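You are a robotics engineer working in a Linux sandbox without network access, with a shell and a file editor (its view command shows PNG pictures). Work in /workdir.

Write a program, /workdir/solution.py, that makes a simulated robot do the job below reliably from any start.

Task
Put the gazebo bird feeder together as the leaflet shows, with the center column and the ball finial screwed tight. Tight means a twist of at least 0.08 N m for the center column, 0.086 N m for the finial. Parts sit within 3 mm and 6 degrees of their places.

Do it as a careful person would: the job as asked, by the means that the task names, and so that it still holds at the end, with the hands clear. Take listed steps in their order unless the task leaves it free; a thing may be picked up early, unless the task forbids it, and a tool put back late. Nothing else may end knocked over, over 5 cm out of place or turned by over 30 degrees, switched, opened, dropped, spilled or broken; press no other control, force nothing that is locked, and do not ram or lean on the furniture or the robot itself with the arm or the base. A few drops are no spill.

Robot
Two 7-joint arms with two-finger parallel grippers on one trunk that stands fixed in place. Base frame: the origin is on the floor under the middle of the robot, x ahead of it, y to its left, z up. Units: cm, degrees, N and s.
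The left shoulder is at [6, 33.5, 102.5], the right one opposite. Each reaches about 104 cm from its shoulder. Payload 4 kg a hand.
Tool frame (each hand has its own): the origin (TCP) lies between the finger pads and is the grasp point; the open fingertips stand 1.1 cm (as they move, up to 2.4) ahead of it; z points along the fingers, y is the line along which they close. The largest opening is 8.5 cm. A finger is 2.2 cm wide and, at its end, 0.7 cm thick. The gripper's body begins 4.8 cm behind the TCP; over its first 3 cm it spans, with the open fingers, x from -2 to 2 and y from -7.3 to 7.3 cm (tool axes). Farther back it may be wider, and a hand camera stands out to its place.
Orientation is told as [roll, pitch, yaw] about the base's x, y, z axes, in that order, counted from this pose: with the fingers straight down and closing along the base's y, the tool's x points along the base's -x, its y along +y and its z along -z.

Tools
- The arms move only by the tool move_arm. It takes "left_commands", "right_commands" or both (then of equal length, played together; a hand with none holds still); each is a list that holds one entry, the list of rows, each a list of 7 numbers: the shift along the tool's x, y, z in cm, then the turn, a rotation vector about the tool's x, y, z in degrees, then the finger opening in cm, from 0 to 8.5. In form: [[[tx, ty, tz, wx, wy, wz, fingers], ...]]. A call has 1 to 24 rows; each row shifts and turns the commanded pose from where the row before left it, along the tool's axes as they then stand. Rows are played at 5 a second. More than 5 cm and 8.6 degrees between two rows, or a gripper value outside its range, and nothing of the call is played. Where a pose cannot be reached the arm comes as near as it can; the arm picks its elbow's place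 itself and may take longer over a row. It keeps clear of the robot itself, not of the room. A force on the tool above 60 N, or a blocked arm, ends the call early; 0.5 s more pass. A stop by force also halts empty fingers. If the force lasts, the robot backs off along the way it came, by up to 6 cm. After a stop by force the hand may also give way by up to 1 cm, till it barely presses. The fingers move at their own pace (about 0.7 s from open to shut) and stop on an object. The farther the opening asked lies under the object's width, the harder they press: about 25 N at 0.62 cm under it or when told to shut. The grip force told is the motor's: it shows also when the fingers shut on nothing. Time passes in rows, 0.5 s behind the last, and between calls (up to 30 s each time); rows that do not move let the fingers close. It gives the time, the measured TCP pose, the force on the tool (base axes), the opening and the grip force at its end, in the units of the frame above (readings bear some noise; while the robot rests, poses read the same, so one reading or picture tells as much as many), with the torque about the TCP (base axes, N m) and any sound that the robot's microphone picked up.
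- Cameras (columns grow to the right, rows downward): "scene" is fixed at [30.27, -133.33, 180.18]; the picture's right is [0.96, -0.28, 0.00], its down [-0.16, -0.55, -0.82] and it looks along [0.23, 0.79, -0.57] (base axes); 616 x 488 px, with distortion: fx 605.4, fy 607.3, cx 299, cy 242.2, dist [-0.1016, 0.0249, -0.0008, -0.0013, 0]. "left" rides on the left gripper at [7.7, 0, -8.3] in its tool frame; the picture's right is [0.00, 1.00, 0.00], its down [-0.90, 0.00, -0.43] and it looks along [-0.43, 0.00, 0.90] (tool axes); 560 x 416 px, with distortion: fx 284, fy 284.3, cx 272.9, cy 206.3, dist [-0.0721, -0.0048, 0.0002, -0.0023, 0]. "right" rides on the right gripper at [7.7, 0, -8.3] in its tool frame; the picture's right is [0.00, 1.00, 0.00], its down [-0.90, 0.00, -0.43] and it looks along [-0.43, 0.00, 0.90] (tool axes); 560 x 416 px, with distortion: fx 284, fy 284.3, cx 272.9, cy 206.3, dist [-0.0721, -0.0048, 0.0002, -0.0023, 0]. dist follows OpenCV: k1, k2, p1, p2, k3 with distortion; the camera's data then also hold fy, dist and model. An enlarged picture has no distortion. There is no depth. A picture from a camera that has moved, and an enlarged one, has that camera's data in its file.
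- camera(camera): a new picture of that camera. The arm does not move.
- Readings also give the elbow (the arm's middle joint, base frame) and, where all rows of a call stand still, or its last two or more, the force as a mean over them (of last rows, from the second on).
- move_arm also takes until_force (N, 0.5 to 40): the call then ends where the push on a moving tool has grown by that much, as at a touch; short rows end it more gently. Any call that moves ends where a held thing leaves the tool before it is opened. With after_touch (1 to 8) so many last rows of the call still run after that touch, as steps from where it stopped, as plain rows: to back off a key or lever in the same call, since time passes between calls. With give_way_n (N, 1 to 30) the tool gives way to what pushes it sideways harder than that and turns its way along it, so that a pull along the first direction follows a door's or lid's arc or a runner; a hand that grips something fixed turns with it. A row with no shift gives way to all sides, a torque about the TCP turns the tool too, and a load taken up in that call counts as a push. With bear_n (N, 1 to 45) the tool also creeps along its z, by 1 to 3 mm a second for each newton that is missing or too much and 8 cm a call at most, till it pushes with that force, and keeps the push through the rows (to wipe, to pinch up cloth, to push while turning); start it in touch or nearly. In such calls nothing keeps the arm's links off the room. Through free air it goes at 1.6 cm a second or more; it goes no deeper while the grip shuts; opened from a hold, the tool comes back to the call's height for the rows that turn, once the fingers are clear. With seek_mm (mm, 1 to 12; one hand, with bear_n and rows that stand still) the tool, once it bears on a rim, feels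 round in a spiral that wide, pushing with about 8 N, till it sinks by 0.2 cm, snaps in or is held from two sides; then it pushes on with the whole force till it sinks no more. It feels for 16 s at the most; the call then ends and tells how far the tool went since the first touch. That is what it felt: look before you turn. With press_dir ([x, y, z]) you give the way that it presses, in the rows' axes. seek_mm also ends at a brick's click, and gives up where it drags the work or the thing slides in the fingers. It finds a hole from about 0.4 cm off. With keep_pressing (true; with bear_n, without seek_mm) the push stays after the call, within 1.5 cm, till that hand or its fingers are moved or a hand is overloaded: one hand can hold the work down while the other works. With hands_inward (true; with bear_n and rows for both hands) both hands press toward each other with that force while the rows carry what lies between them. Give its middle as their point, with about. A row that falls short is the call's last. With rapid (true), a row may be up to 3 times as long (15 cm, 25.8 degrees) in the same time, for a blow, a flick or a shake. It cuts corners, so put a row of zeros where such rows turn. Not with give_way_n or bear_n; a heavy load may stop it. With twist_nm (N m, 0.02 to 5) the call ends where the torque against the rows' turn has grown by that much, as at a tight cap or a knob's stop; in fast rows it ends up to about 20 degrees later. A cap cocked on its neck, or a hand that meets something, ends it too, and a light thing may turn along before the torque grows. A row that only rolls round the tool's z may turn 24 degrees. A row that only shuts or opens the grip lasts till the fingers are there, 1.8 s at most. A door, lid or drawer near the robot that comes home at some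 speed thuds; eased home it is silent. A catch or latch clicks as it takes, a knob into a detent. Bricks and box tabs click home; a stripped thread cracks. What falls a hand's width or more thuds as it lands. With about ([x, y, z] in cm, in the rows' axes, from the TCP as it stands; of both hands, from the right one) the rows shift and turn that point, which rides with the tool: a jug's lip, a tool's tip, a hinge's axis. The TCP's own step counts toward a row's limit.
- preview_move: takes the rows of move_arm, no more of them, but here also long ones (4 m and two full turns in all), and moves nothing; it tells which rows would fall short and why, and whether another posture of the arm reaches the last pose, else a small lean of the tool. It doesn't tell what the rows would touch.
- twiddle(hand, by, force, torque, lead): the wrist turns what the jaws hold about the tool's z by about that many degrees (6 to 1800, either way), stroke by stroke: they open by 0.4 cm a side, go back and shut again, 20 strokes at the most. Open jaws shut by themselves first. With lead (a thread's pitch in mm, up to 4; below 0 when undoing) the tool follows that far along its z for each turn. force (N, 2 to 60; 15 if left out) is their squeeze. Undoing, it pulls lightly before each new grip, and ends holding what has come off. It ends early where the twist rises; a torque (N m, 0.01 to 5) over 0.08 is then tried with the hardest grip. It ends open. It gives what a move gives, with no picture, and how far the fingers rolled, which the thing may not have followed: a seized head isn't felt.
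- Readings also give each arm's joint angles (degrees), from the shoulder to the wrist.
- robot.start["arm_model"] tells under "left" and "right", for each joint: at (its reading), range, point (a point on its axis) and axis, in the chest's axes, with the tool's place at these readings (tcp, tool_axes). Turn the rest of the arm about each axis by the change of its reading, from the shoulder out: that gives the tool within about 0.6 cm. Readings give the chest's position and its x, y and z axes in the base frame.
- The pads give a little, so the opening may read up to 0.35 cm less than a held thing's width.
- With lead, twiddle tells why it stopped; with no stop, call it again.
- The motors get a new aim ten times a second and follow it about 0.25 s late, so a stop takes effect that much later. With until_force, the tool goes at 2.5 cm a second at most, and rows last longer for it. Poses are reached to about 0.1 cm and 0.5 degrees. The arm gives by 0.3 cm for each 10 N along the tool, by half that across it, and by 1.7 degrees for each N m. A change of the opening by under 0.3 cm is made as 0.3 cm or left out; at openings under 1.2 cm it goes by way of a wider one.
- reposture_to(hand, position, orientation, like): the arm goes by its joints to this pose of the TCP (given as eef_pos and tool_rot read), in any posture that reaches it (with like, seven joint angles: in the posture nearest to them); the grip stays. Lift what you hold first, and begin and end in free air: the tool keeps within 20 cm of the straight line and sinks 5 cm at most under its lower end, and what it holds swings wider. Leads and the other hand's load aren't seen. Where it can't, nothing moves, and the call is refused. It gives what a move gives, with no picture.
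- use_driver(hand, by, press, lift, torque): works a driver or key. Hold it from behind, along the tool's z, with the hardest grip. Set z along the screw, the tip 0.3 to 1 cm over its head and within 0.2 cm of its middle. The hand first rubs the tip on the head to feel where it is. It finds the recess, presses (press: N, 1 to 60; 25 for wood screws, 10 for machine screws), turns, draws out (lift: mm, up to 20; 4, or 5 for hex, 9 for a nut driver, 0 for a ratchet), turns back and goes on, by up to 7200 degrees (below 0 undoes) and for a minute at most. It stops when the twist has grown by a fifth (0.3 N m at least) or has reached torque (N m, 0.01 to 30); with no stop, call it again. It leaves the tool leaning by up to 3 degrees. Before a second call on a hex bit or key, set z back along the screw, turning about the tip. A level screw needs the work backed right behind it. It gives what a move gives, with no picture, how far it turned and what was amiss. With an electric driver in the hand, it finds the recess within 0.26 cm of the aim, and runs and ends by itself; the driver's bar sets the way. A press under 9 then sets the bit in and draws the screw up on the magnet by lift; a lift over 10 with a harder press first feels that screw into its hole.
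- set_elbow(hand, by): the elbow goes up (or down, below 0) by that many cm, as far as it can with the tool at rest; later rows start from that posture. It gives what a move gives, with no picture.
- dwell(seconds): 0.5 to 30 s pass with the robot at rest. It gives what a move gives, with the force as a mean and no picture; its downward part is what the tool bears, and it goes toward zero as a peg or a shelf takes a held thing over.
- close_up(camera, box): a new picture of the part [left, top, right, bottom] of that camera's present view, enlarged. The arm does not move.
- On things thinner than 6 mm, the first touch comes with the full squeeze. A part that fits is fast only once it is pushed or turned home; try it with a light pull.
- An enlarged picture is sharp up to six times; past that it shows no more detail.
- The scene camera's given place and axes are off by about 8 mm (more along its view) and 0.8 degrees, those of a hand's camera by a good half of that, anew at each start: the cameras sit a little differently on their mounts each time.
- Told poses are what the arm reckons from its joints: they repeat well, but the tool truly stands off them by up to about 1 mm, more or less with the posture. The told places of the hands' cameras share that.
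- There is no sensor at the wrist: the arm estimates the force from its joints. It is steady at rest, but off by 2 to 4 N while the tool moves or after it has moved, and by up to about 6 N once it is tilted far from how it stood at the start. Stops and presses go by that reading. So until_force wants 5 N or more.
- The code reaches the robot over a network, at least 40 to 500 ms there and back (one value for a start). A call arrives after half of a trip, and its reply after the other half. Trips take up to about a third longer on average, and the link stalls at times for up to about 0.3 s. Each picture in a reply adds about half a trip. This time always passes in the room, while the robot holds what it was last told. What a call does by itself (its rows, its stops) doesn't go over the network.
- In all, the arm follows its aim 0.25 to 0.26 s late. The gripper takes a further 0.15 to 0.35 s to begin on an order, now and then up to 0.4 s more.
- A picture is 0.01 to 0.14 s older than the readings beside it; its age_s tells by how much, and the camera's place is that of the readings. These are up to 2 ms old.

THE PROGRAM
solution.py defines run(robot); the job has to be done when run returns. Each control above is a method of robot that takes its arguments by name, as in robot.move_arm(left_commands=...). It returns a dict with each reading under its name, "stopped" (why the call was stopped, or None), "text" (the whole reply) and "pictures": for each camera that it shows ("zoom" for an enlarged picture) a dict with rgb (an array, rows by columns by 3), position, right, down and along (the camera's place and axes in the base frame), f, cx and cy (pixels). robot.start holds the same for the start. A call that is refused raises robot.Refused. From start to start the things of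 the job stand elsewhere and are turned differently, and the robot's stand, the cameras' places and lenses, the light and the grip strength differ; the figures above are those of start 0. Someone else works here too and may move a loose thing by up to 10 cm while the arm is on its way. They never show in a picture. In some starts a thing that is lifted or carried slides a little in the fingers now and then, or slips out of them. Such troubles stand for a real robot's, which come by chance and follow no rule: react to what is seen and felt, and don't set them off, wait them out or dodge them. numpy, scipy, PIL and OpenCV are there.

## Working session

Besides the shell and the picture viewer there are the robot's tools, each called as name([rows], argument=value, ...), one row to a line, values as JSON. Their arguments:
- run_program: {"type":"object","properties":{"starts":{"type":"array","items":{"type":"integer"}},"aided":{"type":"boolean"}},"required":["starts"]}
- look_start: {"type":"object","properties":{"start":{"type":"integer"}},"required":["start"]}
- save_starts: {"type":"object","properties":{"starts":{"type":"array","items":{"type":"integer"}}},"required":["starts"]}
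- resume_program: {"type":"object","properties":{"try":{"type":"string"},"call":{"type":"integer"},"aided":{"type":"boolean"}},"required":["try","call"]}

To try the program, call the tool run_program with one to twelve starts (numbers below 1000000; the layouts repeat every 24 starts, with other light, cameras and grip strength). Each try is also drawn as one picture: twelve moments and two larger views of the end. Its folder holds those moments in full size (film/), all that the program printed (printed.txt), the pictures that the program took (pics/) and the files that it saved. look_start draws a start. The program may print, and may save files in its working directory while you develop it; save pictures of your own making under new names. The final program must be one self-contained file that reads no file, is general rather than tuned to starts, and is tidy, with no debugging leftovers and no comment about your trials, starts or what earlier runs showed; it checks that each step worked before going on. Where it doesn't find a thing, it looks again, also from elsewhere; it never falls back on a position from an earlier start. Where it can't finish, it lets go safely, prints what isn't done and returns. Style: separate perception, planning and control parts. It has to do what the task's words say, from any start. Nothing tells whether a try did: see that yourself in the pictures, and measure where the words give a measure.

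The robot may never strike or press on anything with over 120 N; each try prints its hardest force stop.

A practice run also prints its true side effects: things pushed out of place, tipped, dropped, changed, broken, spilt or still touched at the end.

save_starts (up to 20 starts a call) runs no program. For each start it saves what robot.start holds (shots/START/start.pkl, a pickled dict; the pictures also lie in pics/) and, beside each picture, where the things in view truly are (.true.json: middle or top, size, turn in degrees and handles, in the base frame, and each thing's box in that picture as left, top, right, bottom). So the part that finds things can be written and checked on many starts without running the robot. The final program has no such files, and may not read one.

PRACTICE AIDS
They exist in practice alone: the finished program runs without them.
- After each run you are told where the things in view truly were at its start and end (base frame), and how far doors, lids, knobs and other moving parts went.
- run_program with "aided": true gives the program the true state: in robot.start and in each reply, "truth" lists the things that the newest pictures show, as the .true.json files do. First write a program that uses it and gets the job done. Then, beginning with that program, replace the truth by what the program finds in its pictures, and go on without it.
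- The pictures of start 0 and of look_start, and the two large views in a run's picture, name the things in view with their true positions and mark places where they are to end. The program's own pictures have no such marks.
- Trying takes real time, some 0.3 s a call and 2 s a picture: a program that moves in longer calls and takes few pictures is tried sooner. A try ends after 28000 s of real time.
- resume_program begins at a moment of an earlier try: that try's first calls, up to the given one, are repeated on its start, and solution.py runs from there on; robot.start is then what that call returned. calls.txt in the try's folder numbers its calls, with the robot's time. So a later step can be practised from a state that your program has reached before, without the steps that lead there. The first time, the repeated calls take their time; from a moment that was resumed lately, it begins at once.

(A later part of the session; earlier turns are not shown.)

View /workdir/runs/040_start18/film.png

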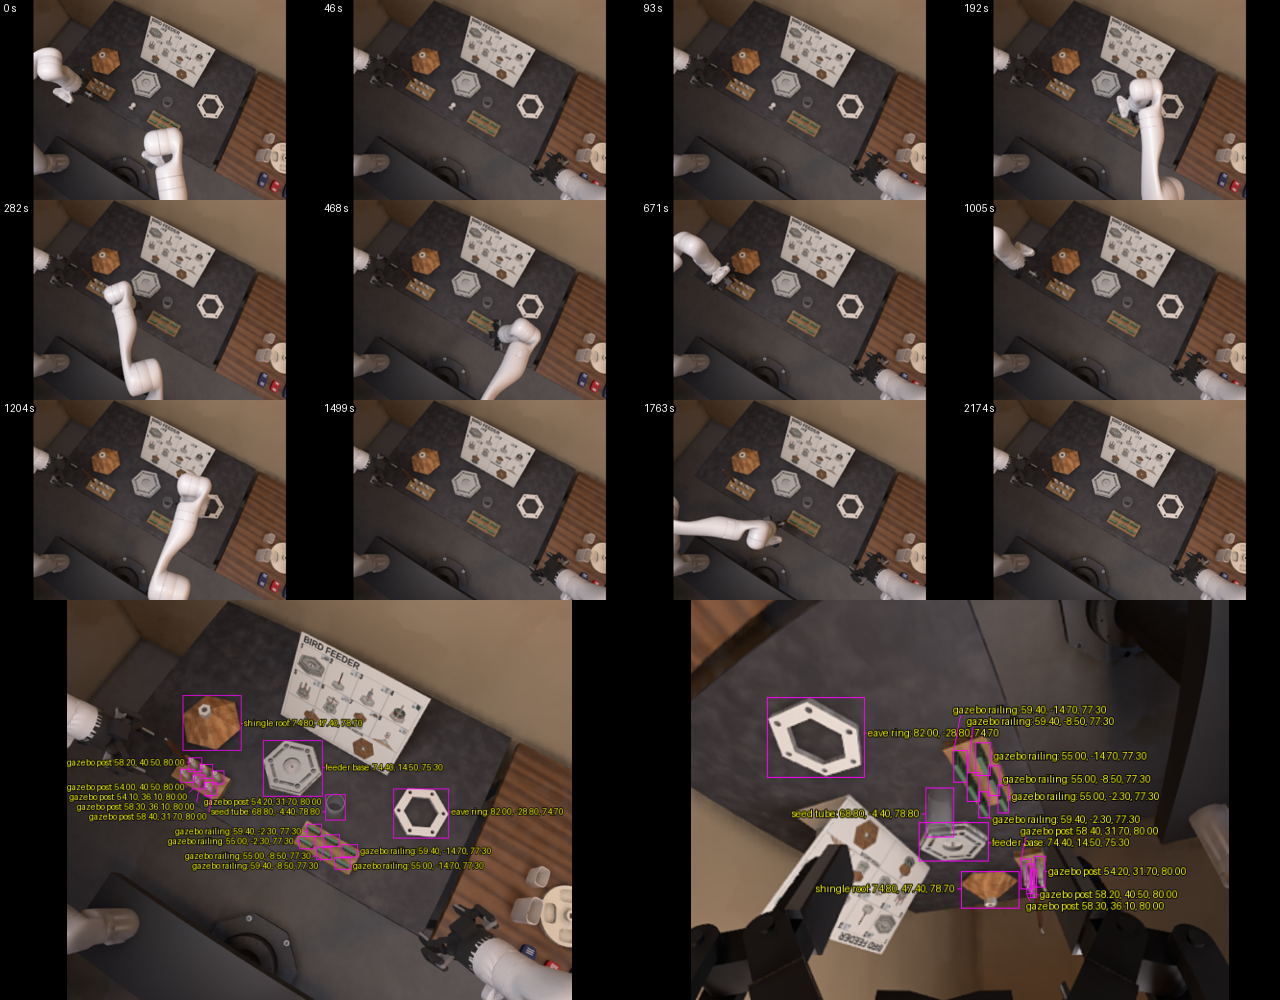

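View /workdir/runs/040_start13/film.png

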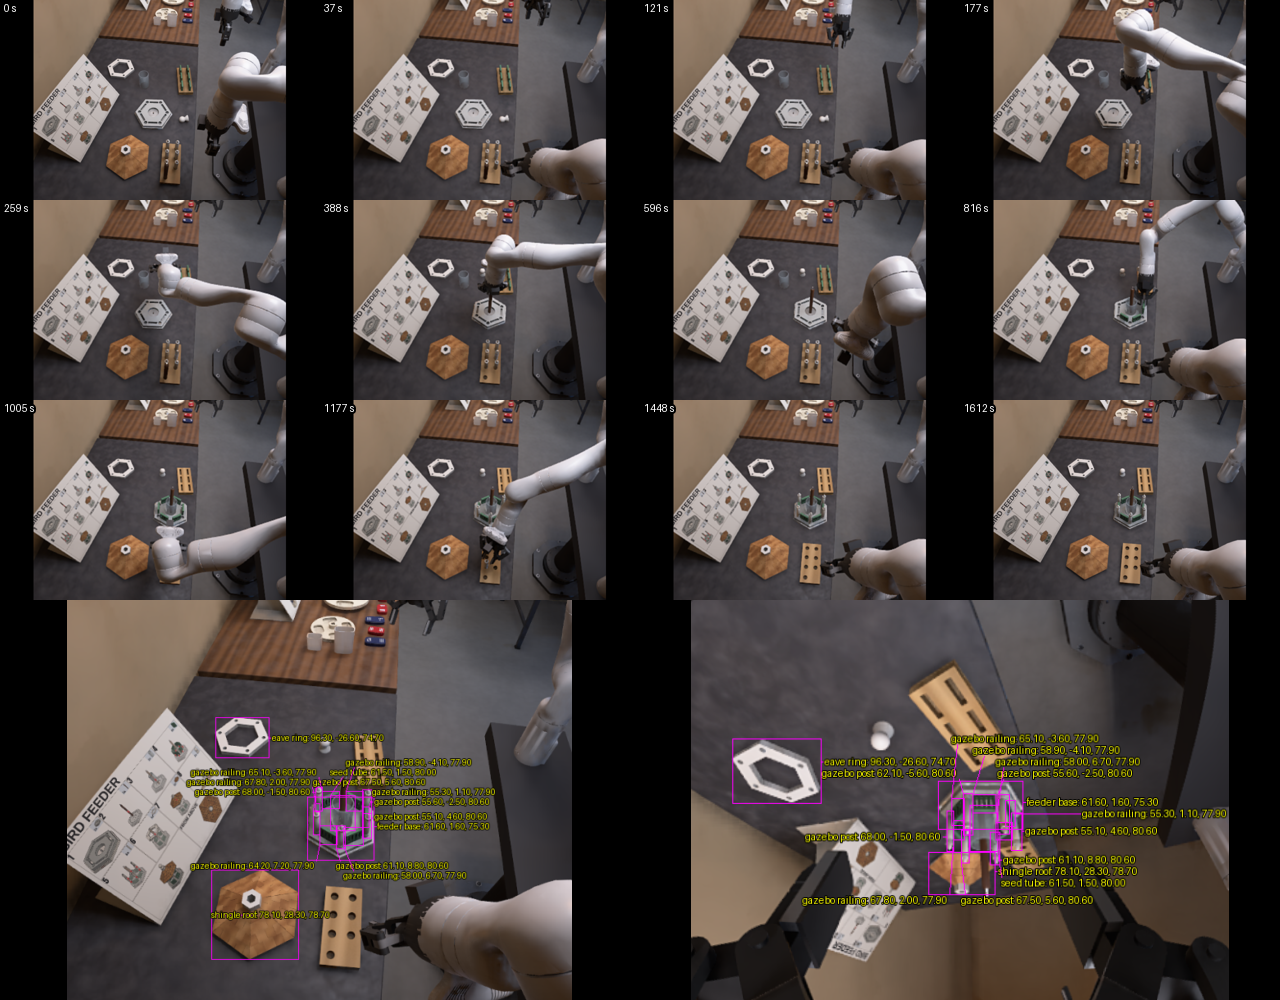

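```bash
cd /workdir && cat src/30_planning.py
```

```text
# ======================================================================================================
# Planning: which arm takes a part how, where the base should stand, and by which way a hand travels
# ======================================================================================================

SIDES = {"left": 1, "right": -1}
UPPER_ARM, FOREARM, WRIST_TO_TCP = 42.08, 31.43, 30.95
CAMERA_ON_TOOL = Frame((7.7, 0, -8.3), np.array([(0, 1, 0), (-0.903, 0, -0.43), (-0.43, 0, 0.903)]).T)
STAND_OFF = Frame(UP * -7.0)
LIFT = 3.5
TRAVEL_CLEARANCE = 2.0
ARM_THICKNESS = 13.0
BACK_OF_WORK_AREA = 85.0


@dataclass
class Grasp:
    """The tool's placement on a part, the part's width there, and the opening to come and go with."""
    tool: Frame
    width: float
    opening: float
    cost: float


def pinches(point, azimuth, tilts, width, play, below=9.0, beyond=9.0, stance=Frame()):
    """Grasps about a point of a part in that stance, with the fingertips at most that far below and beyond it."""
    grasps = []
    for tilt, flip in itertools.product(tilts, (0, 180)):
        cos, sin, _ = np.maximum(abs(heading(tilt)), 1e-6)
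        overlap = min(1.85, (below - 1.1 * sin) / cos, (beyond - 1.1 * cos) / sin)
        tool = tool_frame(point, azimuth, tilt) * Frame.upright(UP * (overlap - fingertip(width)), flip)
        grasps.append(Grasp(stance.inverse() * tool, width, round(width + play, 1), tilt / 100 + flip / 600))
    return grasps


def crosswise(heights, azimuth, width, play, beyond, stance=Frame()):
    """Grasps across a part on its side, at these distances from its foot."""
    return [grasp for z in heights
            for grasp in pinches(UP * z, azimuth, range(60, 121, 15), width, play, beyond=beyond, stance=stance)]


ANY_TILT = range(0, 76, 15)
GRASPS = {
    BASE: [grasp for way in (0, 180) for grasp in pinches((0, 5.45, 2.0), way, (0, 15, 30, 45), 5.6, 1.2, below=0.6)],
    COLUMN: pinches((0, 0, 17.4), 0, ANY_TILT, 1.6, 1.6),
    TUBE: pinches((0, 0, 8.0), 0, (45, 55, 65, 75, 90), 5.6, 2.0),
    RAILING: pinches((-1.25, 0, 4.6), 0, (33, 40, 47), 0.9, 0.7, below=1.5),
    POST: pinches((0, 0, 8.6), 0, ANY_TILT, 1.6, 1.4),
    RING: [grasp for way, x in ((0, 0), (0, -1.1), (180, 0), (180, 1.1))
           for grasp in pinches((x, 6.235, 0.9), way, (15, 30, 45), 2.77, 1.1, below=0.7)],
    ROOF: pinches((0, 0, 8.7), 0, (0, 15, 30, 45, 60), 3.81, 1.6, below=1.15),
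    FINIAL: pinches((0, 0, 3.1), 0, ANY_TILT, 3.2, 1.6, below=1.9),
}
RESCUE_GRASPS = {
    COLUMN: crosswise((3, 6, 9, 12, 15, 17.4), 0, 1.6, 1.2, 0.6),
    TUBE: crosswise((2, 4.8, 7.6), 0, 5.6, 1.4, 1.5),
    RAILING: crosswise((1.1, 2.7, 4.3), 90, 4.6, 0.9, 0.3)
    + crosswise((1.1, 2.3, 3.5), 90, 5.4, 0.9, 0.3, RAILING_ON_END)
    + pinches((0, 0, 4.6), 0, (0, 20), 0.9, 1.0, below=1.0)
    + [grasp for stance, top in ((RAILING_ON_END, 3.8), (Frame(UP * 5.4, FINGERS_DOWN), 4.6)) for way in (0, 180)
       for grasp in pinches(UP * top - 1.2 * heading(way), way, (0, 25, 50, 75), 0.9, 1.0, 1.2, 1.2, stance)],
    POST: crosswise((1, 3.5, 6, 8.4), 0, 1.6, 1.1, 0.6) + pinches((0, 0, 1), 0, (135, 160, 180), 1.6, 1.2),
    FINIAL: pinches((0, 0, 3.1), 0, (45, 60, 75, 90, 105, 120), 3.2, 1.4, beyond=1.35),
}


@dataclass
class Step:
    """A part's seat in the base's frame.

    The part comes straight down from entry and first meets its mate at engage. If it has a thread, it comes to
    rest that much too high, about so many turns take it down, and it is tight at that twist, in N m.
    """
    kind: Kind
    seat: Frame
    entry: float
    engage: float
    thread: float = 0.0
    turns: float = 0.0
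    twist: float = 0.0


STEPS = [Step(COLUMN, Frame(UP * FLOOR), 3.5, 1.2, thread=0.5, turns=3.5, twist=0.08),
         Step(TUBE, Frame(UP * FLOOR), 22.5, 1.4),
         *(Step(RAILING, seat, 6.5, 1.4) for seat in RAILING_SEATS),
         *(Step(POST, seat, 7.2, 1.4) for seat in POST_SEATS),
         Step(RING, Frame(UP * (FLOOR + 9.6)), 13.1, 1.2),
         Step(ROOF, Frame(UP * (FLOOR + 10.2)), 12.5, 0.9),
         Step(FINIAL, Frame(UP * (FLOOR + 19.5)), 3.4, 1.3, thread=0.6, turns=6.5, twist=0.086)]


def shoulder(side):
    return np.array([6.0, 33.0 * SIDES[side], 102.5])


def corner_angle(a, b, opposite):
    """The angle between the sides a and b of a triangle."""
    return arccos((a ** 2 + b ** 2 - opposite ** 2) / (2 * a * b))


def posture(side, tools):
    """The joint angles that reach the tool placements with the elbow up, and how far the wrist is from the shoulder."""
    wrist = tools.p - WRIST_TO_TCP * tools.z - shoulder(side)
    stretch, swing = length(wrist), bearing(wrist)
    rise = arccos(wrist[..., 2] / stretch) - corner_angle(UPPER_ARM, stretch, FOREARM)
    bend = 180 - corner_angle(UPPER_ARM, FOREARM, stretch)
    pitch, hinge = heading(rise + bend), heading(swing + 90)
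    forearm = heading(swing) * pitch[..., 1:2] + UP * pitch[..., :1]
    hand = np.stack([np.cross(hinge, forearm), hinge, forearm], -2) @ tools.R
    sign = SIDES[side]
    return np.stack([-sign * swing, rise, 0 * rise, bend, sign * bearing(hand[..., 2]), arccos(hand[..., 2, 2]),
                     -sign * bearing(hand[..., 2, :])], -1), stretch


def reached_by(side, joints):
    """The tool placement at these joint angles."""
    frame = Frame(shoulder(side))
    twists, bends = SIDES[side] * joints[::2] * (-1, 1, 1, 1), joints[1::2]
    for twist, bend, link in zip(twists, bends, (UPPER_ARM, FOREARM, WRIST_TO_TCP)):
        frame = frame * spin(twist) * Frame(R=turn(Y_AXIS * bend)) * Frame(UP * link)
    return frame * spin(twists[3] + 180)


def limbs(side, tools, elbows=None):
    """Points along the arm's middle line, and its camera. Unless told otherwise, the elbow is up."""
    if elbows is None:
        joints = posture(side, tools)[0]
        swing, lean = heading(-SIDES[side] * joints[..., 0]), heading(joints[..., 1])
        elbows = shoulder(side) + UPPER_ARM * (swing * lean[..., 1:2] + UP * lean[..., :1])
    chain = [shoulder(side), elbows, tools.p - WRIST_TO_TCP * tools.z, tools.p, (tools * CAMERA_ON_TOOL).p]
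    return np.concatenate([np.linspace(a, b, 7, axis=-2) for a, b in zip(chain, chain[1:])], -2)


def arm_gap(side, tools, other_limbs):
    """For each tool placement, the room between this arm and the other."""
    return length(limbs(side, tools)[..., None, :] - other_limbs).min((-1, -2)) - ARM_THICKNESS


def penalty(value, easy, limit):
    """Nothing up to easy, then growing to 3 at the limit, and infinite past it."""
    share = np.maximum((value - easy) / (limit - easy), 0)
    return np.where(share > 1, np.inf, 3 * share ** 2)


def strain(side, tools):
    """How awkward the tool placements are for that arm: near full stretch, a straight wrist or a joint's end."""
    joints, stretch = posture(side, tools)
    twist, bend, roll = np.moveaxis(abs(joints[..., 4:]), -1, 0)
    return (penalty(stretch, 62, 71.8) + penalty(stretch, 40, 30) + penalty(twist, 80, 145)
            + penalty(bend, 45, 18) + penalty(bend, 100, 114) + penalty(roll, 110, 162))


def skins(things):
    return np.vstack([thing.skin for thing in things] + [np.zeros((0, 3))])


def near(points, centre, radius):
    return points[length(points - centre) < radius]


def clearance(shape, frames, points, enough=3.0):
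    """For each placement of the shape, its distance from the nearest of the points."""
    low, high = shape.corners.min(0) - enough, shape.corners.max(0) + enough
    gaps = np.full(len(frames), enough)
    for i, frame in enumerate(frames):
        local = frame.into(points)
        local = local[((local > low) & (local < high)).all(1)]
        if len(local):
            gaps[i] = min(enough, shape.distance(local).min())
    return gaps


def toppled(part):
    return part.frame.z[2] < 0.95


class Holds:
    """The grasps that suit these parts of one kind, and their tool placements for each turn that leaves it alike."""

    def __init__(self, *parts):
        kind = parts[0].kind
        self.grasps = GRASPS[kind] + (RESCUE_GRASPS.get(kind, []) if any(map(toppled, parts)) else [])
        turns = spin(np.arange(0, 360, kind.period or 15))
        self.tools = turns[None] * Frame.join([grasp.tool for grasp in self.grasps])[:, None]


def reach_cost(side, tools, rise):
    return np.maximum.reduce([strain(side, t) for t in (tools, tools * STAND_OFF, tools.shifted(UP * rise))])


def crowding(grasp, tools, rise, points):
    """How near the hand comes to the points as it closes in on each placement and rises from it."""
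    open_hand, shut_hand = hand_kind(grasp.opening).shape, hand_kind(round(grasp.width, 1)).shape
    gaps = np.where(headroom(shut_hand, tools) > 0.1, 3.0, 0.0)
    stations = [(open_hand, tools * Frame(STAND_OFF.p * share)) for share in (0, 0.3, 0.6, 1)]
    stations += [(shut_hand, tools.shifted(UP * height)) for height in np.arange(rise, 0, -3)]
    for shape, frames in stations:
        clear = gaps > 0.15
        gaps[clear] = np.minimum(gaps[clear], clearance(shape, frames[clear], points, 1.5))
    return penalty(gaps, 1.5, 0.15)


def hold_costs(holds, frame, rise, points):
    """What it costs to take or leave a part that is placed so: by arm, grasp and turn."""
    tools = frame * holds.tools
    costs = np.array([reach_cost(side, tools, rise) for side in SIDES]) + penalty(abs(tools.R[..., 2, 1]), 0.1, 0.9)
    for g, grasp in enumerate(holds.grasps):
        reached = np.isfinite(costs[:, g]).any(0)
        if reached.any():
            costs[:, g, reached] += crowding(grasp, tools[g][reached], rise, points) + grasp.cost / 2
    return costs


def pick_costs(part, things, rise=LIFT, holds=None):
    frame = grounded(part.kind.shape, part.frame)
    return hold_costs(holds or Holds(part), frame, rise, skins(t for t in things if t is not part))


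def at_hand(part, things):
    return np.isfinite(pick_costs(part, things)).any()


@dataclass
class Transfer:
    side: str
    part: Thing
    grasp: Grasp
    pick: Frame
    place: Frame
    goal: Frame
    cost: float


def plan_transfer(parts, goals, rise, things):
    """The best way to bring one of the parts to the first goal that leaves handy parts for the other goals, or None."""
    holds, points, plans = Holds(*parts), skins(t for t in things if [t] != parts), []
    picking = [(part, part.frame * holds.tools, pick_costs(part, things, holds=holds)) for part in parts]
    for goal in goals:
        places, place_costs = goal * holds.tools, hold_costs(holds, goal, rise, points)
        for part, picks, costs in picking:
            turning = arccos((np.einsum("gaij,gbij->gab", picks.R, places.R) - 1) / 2)
            costs = costs[..., None] + place_costs[:, :, None] + turning / 200
            s, g, a, b = best = np.unravel_index(costs.argmin(), costs.shape)
            plans.append(Transfer(list(SIDES)[s], part, holds.grasps[g], picks[g, a], places[g, b], goal, costs[best]))
    costs = np.reshape([plan.cost for plan in plans], (len(goals), -1))
    plan = plans[linear_sum_assignment(np.minimum(costs, [[100]] + [[15]] * len(goals[1:])) ** 2)[1][0]]
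    return plan if np.isfinite(plan.cost) else None


def plan_step(steps, site, things, parts):
    """The transfer for the first of the steps, with the base at that site, or None."""
    goals = [site * step.seat for step in steps if step.kind is steps[0].kind]
    return plan_transfer(parts, goals, steps[0].entry, things)


def plan_place(side, tool, part, grasp, goal, rise, things):
    """The tool placement that sets a part, as it now sits in the hand, on the goal, or None."""
    relative, period = (goal.inverse() * part.frame).R, part.kind.period
    yaw = bearing(np.array([relative[0, 0] + relative[1, 1], relative[1, 0] - relative[0, 1]]))
    turns = wrap(np.arange(0, 360, period or 15))
    tools = goal * spin(turns + (round(yaw / period) * period if period else yaw)) * (part.frame.inverse() * tool)
    points = skins(t for t in things if t is not part)
    poised = length((tools.p[0] - tool.p)[:2]) < 4 and posture(side, tools[0])[1] < 72.3
    if poised and clearance(hand_kind(grasp.opening).shape, tools[:1], points)[0] > -0.15:
        return tools[0]
    costs = reach_cost(side, tools, rise) + crowding(grasp, tools, rise, points) + abs(turns) / 200
    return tools[costs.argmin()] if np.isfinite(costs.min()) else None


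def free_places(part, things):
    """For one roomy spot on the table after another, the ways in which the part could rest there."""
    points = skins(t for t in things if t is not part)
    spots = WORK_AREA[abs(WORK_AREA[:, 1]) < abs(points[:, 1]).max()]
    far = np.min([length((spots - shoulder(side))[:, :2]) for side in SIDES], 0)
    room = length((spots[:, None] - points[::4])[..., :2]).min(1)
    inside = np.minimum(spots[:, 0] - points[:, 0].min() - 2, BACK_OF_WORK_AREA - spots[:, 0])
    options = []
    for rest in part.kind.rests:
        ways = spin(rest_yaws(part.kind, rest, 45)) * centred(part.kind, rest)
        size = max(length(ways[0].out(part.kind.shape.skin)[:, :2]).max(), 3)
        merits = np.minimum(room, size + 8) - 0.03 * length(spots - part.frame.p) - 0.5 * np.maximum(far - 66, 0)
        options.append((ways, np.where(inside > size, merits, -np.inf)))
    for _ in range(7):
        frames = Frame.join([ways.shifted(spots[merits.argmax()]) for ways, merits in options])
        yield frames[clearance(part.kind.shape, frames, points) > 2]
        for _, merits in options:
            merits[length(spots - spots[merits.argmax()]) < 9] = -np.inf


def unsteadiness(kind, frame):
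    return 0 if (frame.z[2] > 0.9) == (kind not in (COLUMN, RAILING, POST)) else 3


def plan_aside(part, goal, rise, things, later, stages=2):
    """A transfer of the part to a free spot from which it can go to the goal among the later things, or None.

    Where one stopover does not do, this is the transfer to the first of two.
    """
    plans, onward = [], []
    for frames in free_places(part, things + later) if at_hand(part, things) else ():
        for second in filter(None, (plan_transfer([Thing(part.kind, frame)], [goal], rise, later) for frame in frames)):
            onward.append(second)
            first = plan_transfer([part], [second.part.frame], LIFT, things)
            if first:
                first.cost += second.cost + unsteadiness(part.kind, first.goal)
                plans.append(first)
        if any(plan.cost < 5 + 4 * toppled(part) for plan in plans):
            break
    if plans or stages == 1:
        return min(plans, key=lambda plan: plan.cost, default=None)
    stopovers = [second.part.frame for second in sorted(onward, key=lambda plan: plan.cost)[:4]]
    return next(filter(None, (plan_aside(part, frame, LIFT, things, later, 1) for frame in stopovers)), None)


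def plan_put_down(side, tool, part, grasp, things):
    """A free place on the table for the part as it sits in the hand, or None."""
    places = itertools.chain.from_iterable(free_places(part, things))
    return next((frame for frame in sorted(places, key=lambda frame: unsteadiness(part.kind, frame))
                 if plan_place(side, tool, part, grasp, frame, LIFT, things) is not None), None)


def best_stroke(costs):
    """Of costs by turn, 15 degrees apart: the cost, first turn and sweep of the best run of turns to screw through.

    A quarter turn is best: what crept along the pads in one stroke is brought back to the middle by the next grip.
    """
    worst, runs = costs, []
    for count in range(1, 7):
        worst = np.maximum(worst, np.roll(costs, count, -1))
        runs.append(worst + 30 / count - 5)
    runs = np.stack(runs, -1).reshape(costs.shape[:-1] + (-1,))
    first, count = np.divmod(runs.argmin(-1), 6)
    return runs.min(-1), first, 15.0 * (count + 1)


def plan_strokes(part, things):
    """The arm, grasp, first tool placement and clockwise sweep to screw the upright part down with, or None."""
    holds, points = Holds(part), skins(t for t in things if t is not part)
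    costs, first, sweep = best_stroke(hold_costs(holds, Frame(part.frame.p), 0, points))
    s, g = best = np.unravel_index(costs.argmin(), costs.shape)
    if np.isfinite(costs[best]):
        return list(SIDES)[s], holds.grasps[g], holds.tools[g, first[best]], sweep[best]
    return None


def site_costs(sites, base, steps, things):
    """For each place of the base, how awkward the steps would be there."""
    total, built, waiting = np.zeros(len(sites)), list(base.family), [t for t in things if t not in base.family]
    for step in steps:
        holds, points = Holds(Thing(step.kind, step.seat)), skins(built)
        tools = step.seat * holds.tools
        snug = np.array([crowding(grasp, base.frame * t, step.entry, points) for grasp, t in zip(holds.grasps, tools)])
        fixed = np.array([snug, snug])
        if step.kind is not FINIAL:
            part = next(t for t in waiting if t.kind is step.kind)
            waiting.remove(part)
            fixed += 0 if toppled(part) else pick_costs(part, waiting).min(2, keepdims=True)
        best = np.full(len(sites), 12.0)
        for side, costs in zip(SIDES, fixed):
            fair = costs < fixed.min() + 4
            if fair.any():
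                reaching = reach_cost(side, sites[:, None] * tools[fair], step.entry)
                best = np.minimum(best, (reaching + costs[fair]).min(1))
        total += best ** 2
        if step.turns:
            strokes = [best_stroke(reach_cost(side, sites[:, None, None] * tools, 0))[0].min(1) for side in SIDES]
            total += 3 * np.minimum(np.min(strokes, 0), 12) ** 2
        if step.kind is RAILING:
            tall = skins(waiting)
            tall = tall[tall[:, 2] > TABLE + 8]
            total += np.minimum(penalty(length((sites.p[:, None] - tall)[..., :2]).min(1), 17, 13), 12)
        built.append(Thing(step.kind, base.frame * step.seat))
    return total


def plan_site(base, steps, things):
    """How to shift the base to where the steps are easiest and it hems no part in, or None if it stands well enough."""
    others = [t for t in things if t not in base.family]
    points = skins(others)
    shifts = np.mgrid[-24:7:2, -24:25:2, 0:1].reshape(3, -1).T
    spots = base.frame.p + shifts
    spots = spots[(spots[:, 0] > points[:, 0].min() + 11) & (length((spots[:, None] - points)[..., :2]).min(1) > 10)]
    turns = np.arange(-85, 86, 10) if base.riders else np.arange(-25, 26, 10)
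    sites = Frame.join([base.frame, Frame.upright(spots[:, None], base.frame.yaw + turns)])
    sites = sites[np.r_[True, clearance(BASE.shape, sites[1:], points) > 1.8]]
    costs = site_costs(sites, base, steps, things) + np.r_[0, 12 + 0.5 * length(sites.p[1:] - base.frame.p)]
    handle = base.riders[0] if base.riders else base
    holds, seat = Holds(handle), base.frame.inverse() * handle.frame
    grip_costs = pick_costs(handle, others + base.family, 0)
    elbow_room = min(1.2, clearance(BASE.shape, sites[:1], points)[0] - 0.1)
    fallen = [t for t in others if toppled(t) and t.kind is not FINIAL]
    singles = [t for t in others if (t.kind in (TUBE, FINIAL) or t in fallen) and at_hand(t, others)]
    parts = [t for t in others if t.kind is steps[0].kind and t not in fallen and at_hand(t, others)]
    open_sites = (i for i in np.argsort(costs)
                  if clearance(BASE.shape, between(base.frame, sites[i], 12), points).min() > elbow_room)
    for i in itertools.islice(open_sites, 120):
        later = others + [Thing(t.kind, sites[i] * base.frame.inverse() * t.frame) for t in base.family]
        if not all(at_hand(t, later) for t in singles) or parts and not plan_step(steps[:1], sites[i], later, parts):
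            continue
        if i == 0:
            break
        shift_costs = grip_costs + hold_costs(holds, sites[i] * seat, 0, points)
        s, g, a = best = np.unravel_index(shift_costs.argmin(), shift_costs.shape)
        if np.isfinite(shift_costs[best]):
            hold = seat * holds.tools[g, a]
            return Transfer(list(SIDES)[s], base, holds.grasps[g], base.frame * hold, sites[i] * hold, sites[i], 0)
    return None


def between(start, goal, shares):
    """Placements on the straight way: at these shares of it, or so many evenly spaced."""
    shares = np.arange(1, shares + 1) / shares if np.isscalar(shares) else shares
    return Frame(start.p + along(goal.p - start.p, shares), turn(along(turn_of(goal.R @ start.R.T), shares)) @ start.R)


def effort(start, goal):
    """The length of a move, with 2 degrees counted as 1 cm."""
    return np.hypot(length(goal.p - start.p), arccos(((start.R * goal.R).sum((-1, -2)) - 1) / 2) / 2)


def waypoints(side, ends, count):
    """Tool placements drawn by chance: a little inward of the ends, over the way between them, and in easy postures."""
    end = ends[DICE.integers(2, size=count)]
    close = Frame(end.p + 6 * unit(shoulder(side) - end.p) + DICE.normal(0, 4, (count, 3)),
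                  turn(DICE.normal(0, (8, 8, 25), (count, 3))) @ end.R)
    shifts = DICE.uniform((-14, -12, 0), (2, 12, 24), (2 * count, 3))
    over = between(*ends, DICE.uniform(0, 1, 2 * count)).shifted(shifts)
    azimuths = bearing(over.p[count:] - shoulder(side)) + DICE.uniform(-110, 110, count)
    easy = tool_frame(over.p[count:], azimuths, DICE.uniform(0, 50, count))
    return Frame.join([close, over[:count], easy])


def cheapest_path(nodes, toll):
    """The corners of the cheapest way from the first node to the second. Legs are asked for their toll only at need."""
    costs, checked = effort(nodes[:, None], nodes[None]) + 6, set()
    for _ in range(600):
        distances, previous = dijkstra(costs, indices=1, return_predecessors=True)
        if np.isinf(distances[0]):
            break
        path = [0]
        while path[-1] != 1:
            path.append(previous[path[-1]])
        leg = next((leg for leg in zip(path, path[1:]) if leg not in checked), None)
        if leg is None:
            return nodes[path[1:]]
        checked.add(leg)
        way = between(nodes[leg[0]], nodes[leg[1]], int(costs[leg] / 1.5) - 2)
        costs[leg] = costs[leg[::-1]] = costs[leg] + toll(way)
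    return None


def plan_route(side, start, goal, bodies, things, other_limbs):
    """Corners of a way for the tool along which the bodies, each a shape and its frame on the tool, touch nothing."""
    points, ends = skins(things), Frame.join([start, goal])

    def room(tools):
        return np.min([np.minimum(clearance(shape, tools * frame, points), headroom(shape, tools * frame))
                       for shape, frame in bodies] + [arm_gap(side, tools, other_limbs)], 0)

    room_at_ends, strained_ends = room(ends), strain(side, ends) > 2

    def reachable(tools):
        excused = (strained_ends & (effort(tools[:, None], ends) < 8)).any(1) & (posture(side, tools)[1] < 73.2)
        return np.isfinite(strain(side, tools)) | excused

    def roomy(tools):
        widening = room_at_ends - 0.35 + 0.15 * np.maximum(effort(tools[:, None], ends) - 4, 0)
        return room(tools) > np.minimum(margin, widening.min(1))

    def toll(tools):
        return np.minimum(strain(side, tools), 3).sum() if reachable(tools).all() and roomy(tools).all() else np.inf

    nodes = Frame.join([ends * STAND_OFF] + [ends.shifted(UP * rise) for rise in (4, 8, 13, 19, 26)])
    for count, margin in zip((12, 40, 70, 40), TRAVEL_CLEARANCE * np.array([1, 1, 1, 0.5])):
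        nodes = Frame.join([nodes, waypoints(side, ends, count)])
        nodes = nodes[reachable(nodes) & roomy(nodes)]
        route = cheapest_path(Frame.join([ends, nodes]), toll)
        if route is not None:
            return route
    return None


def watching(target, azimuth, pitch, distance):
    """Tool placement whose camera, slung under the hand, looks at the target from that side."""
    tool = tool_frame(target, azimuth, 25.45 - pitch)
    return tool * Frame(-CAMERA_ON_TOOL.p - distance * CAMERA_ON_TOOL.z)


def parked(side):
    """Where an idle hand waits, out of the other's way and with the table in view."""
    return tool_frame((50, 38 * SIDES[side], 110), 115 * SIDES[side], -25)


def plan_tour(side, part, eyes, things, other_limbs):
    """Placements, higher than the part could stand, from which that hand sees it from other sides than those eyes."""
    target, hand = part.middle, hand_kind(8.5).shape
    azimuths, pitches, distances = np.mgrid[0:360:20, -45:61:15, 26:47:10].reshape(3, -1)
    tools = watching(target, azimuths, pitches, distances[:, None])
    ahead, tallest = tools.out(hand.corners)[..., 0].max(1), np.ptp(part.kind.shape.skin, axis=0).max()
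    tools = tools[(strain(side, tools) < 1) & (arm_gap(side, tools, other_limbs) > 8) & (ahead > 40)
                  & (ahead < BACK_OF_WORK_AREA) & (headroom(hand, tools) > tallest + 7)]
    tools = tools[clearance(hand, tools, skins(things), 6.0) > 5]
    sights, taken, tour = (tools * CAMERA_ON_TOOL).p - target, [UP] + [unit(eye - target) for eye in eyes], []
    for _ in range(min(len(tools), 3)):
        tour.append(np.argmax(arccos(unit(sights) @ np.transpose(taken)).min(1) / length(sights)))
        taken.append(unit(sights[tour[-1]]))
    return tools[tour]


def plan_lookout(side, tool, part, things, other_limbs):
    """A placement, a straight and roomy way off, from which that hand sees clearly more of the part, or None."""
    points, skin = skins(things), part.skin

    def roomy(way):
        return (strain(side, way).max() < 2.5 and arm_gap(side, way, other_limbs).min() > 8
                and clearance(hand_kind(8.5).shape, way, points, 6.0).min() > 5)

    azimuths, pitches = np.mgrid[70:171:20, 45:76:15].reshape(2, -1)
    lookouts = watching(part.middle, SIDES[side] * azimuths, pitches, 45)
    tools = Frame.join([tool] + [lookout for lookout in lookouts if roomy(between(tool, lookout, 6))])
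    seen = [in_sight(eye, skin, [t for t in things if t is not part]).mean() for eye in (tools * CAMERA_ON_TOOL).p]
    return tools[int(np.argmax(seen))] if seen[0] < 0.6 * max(seen) else None
```

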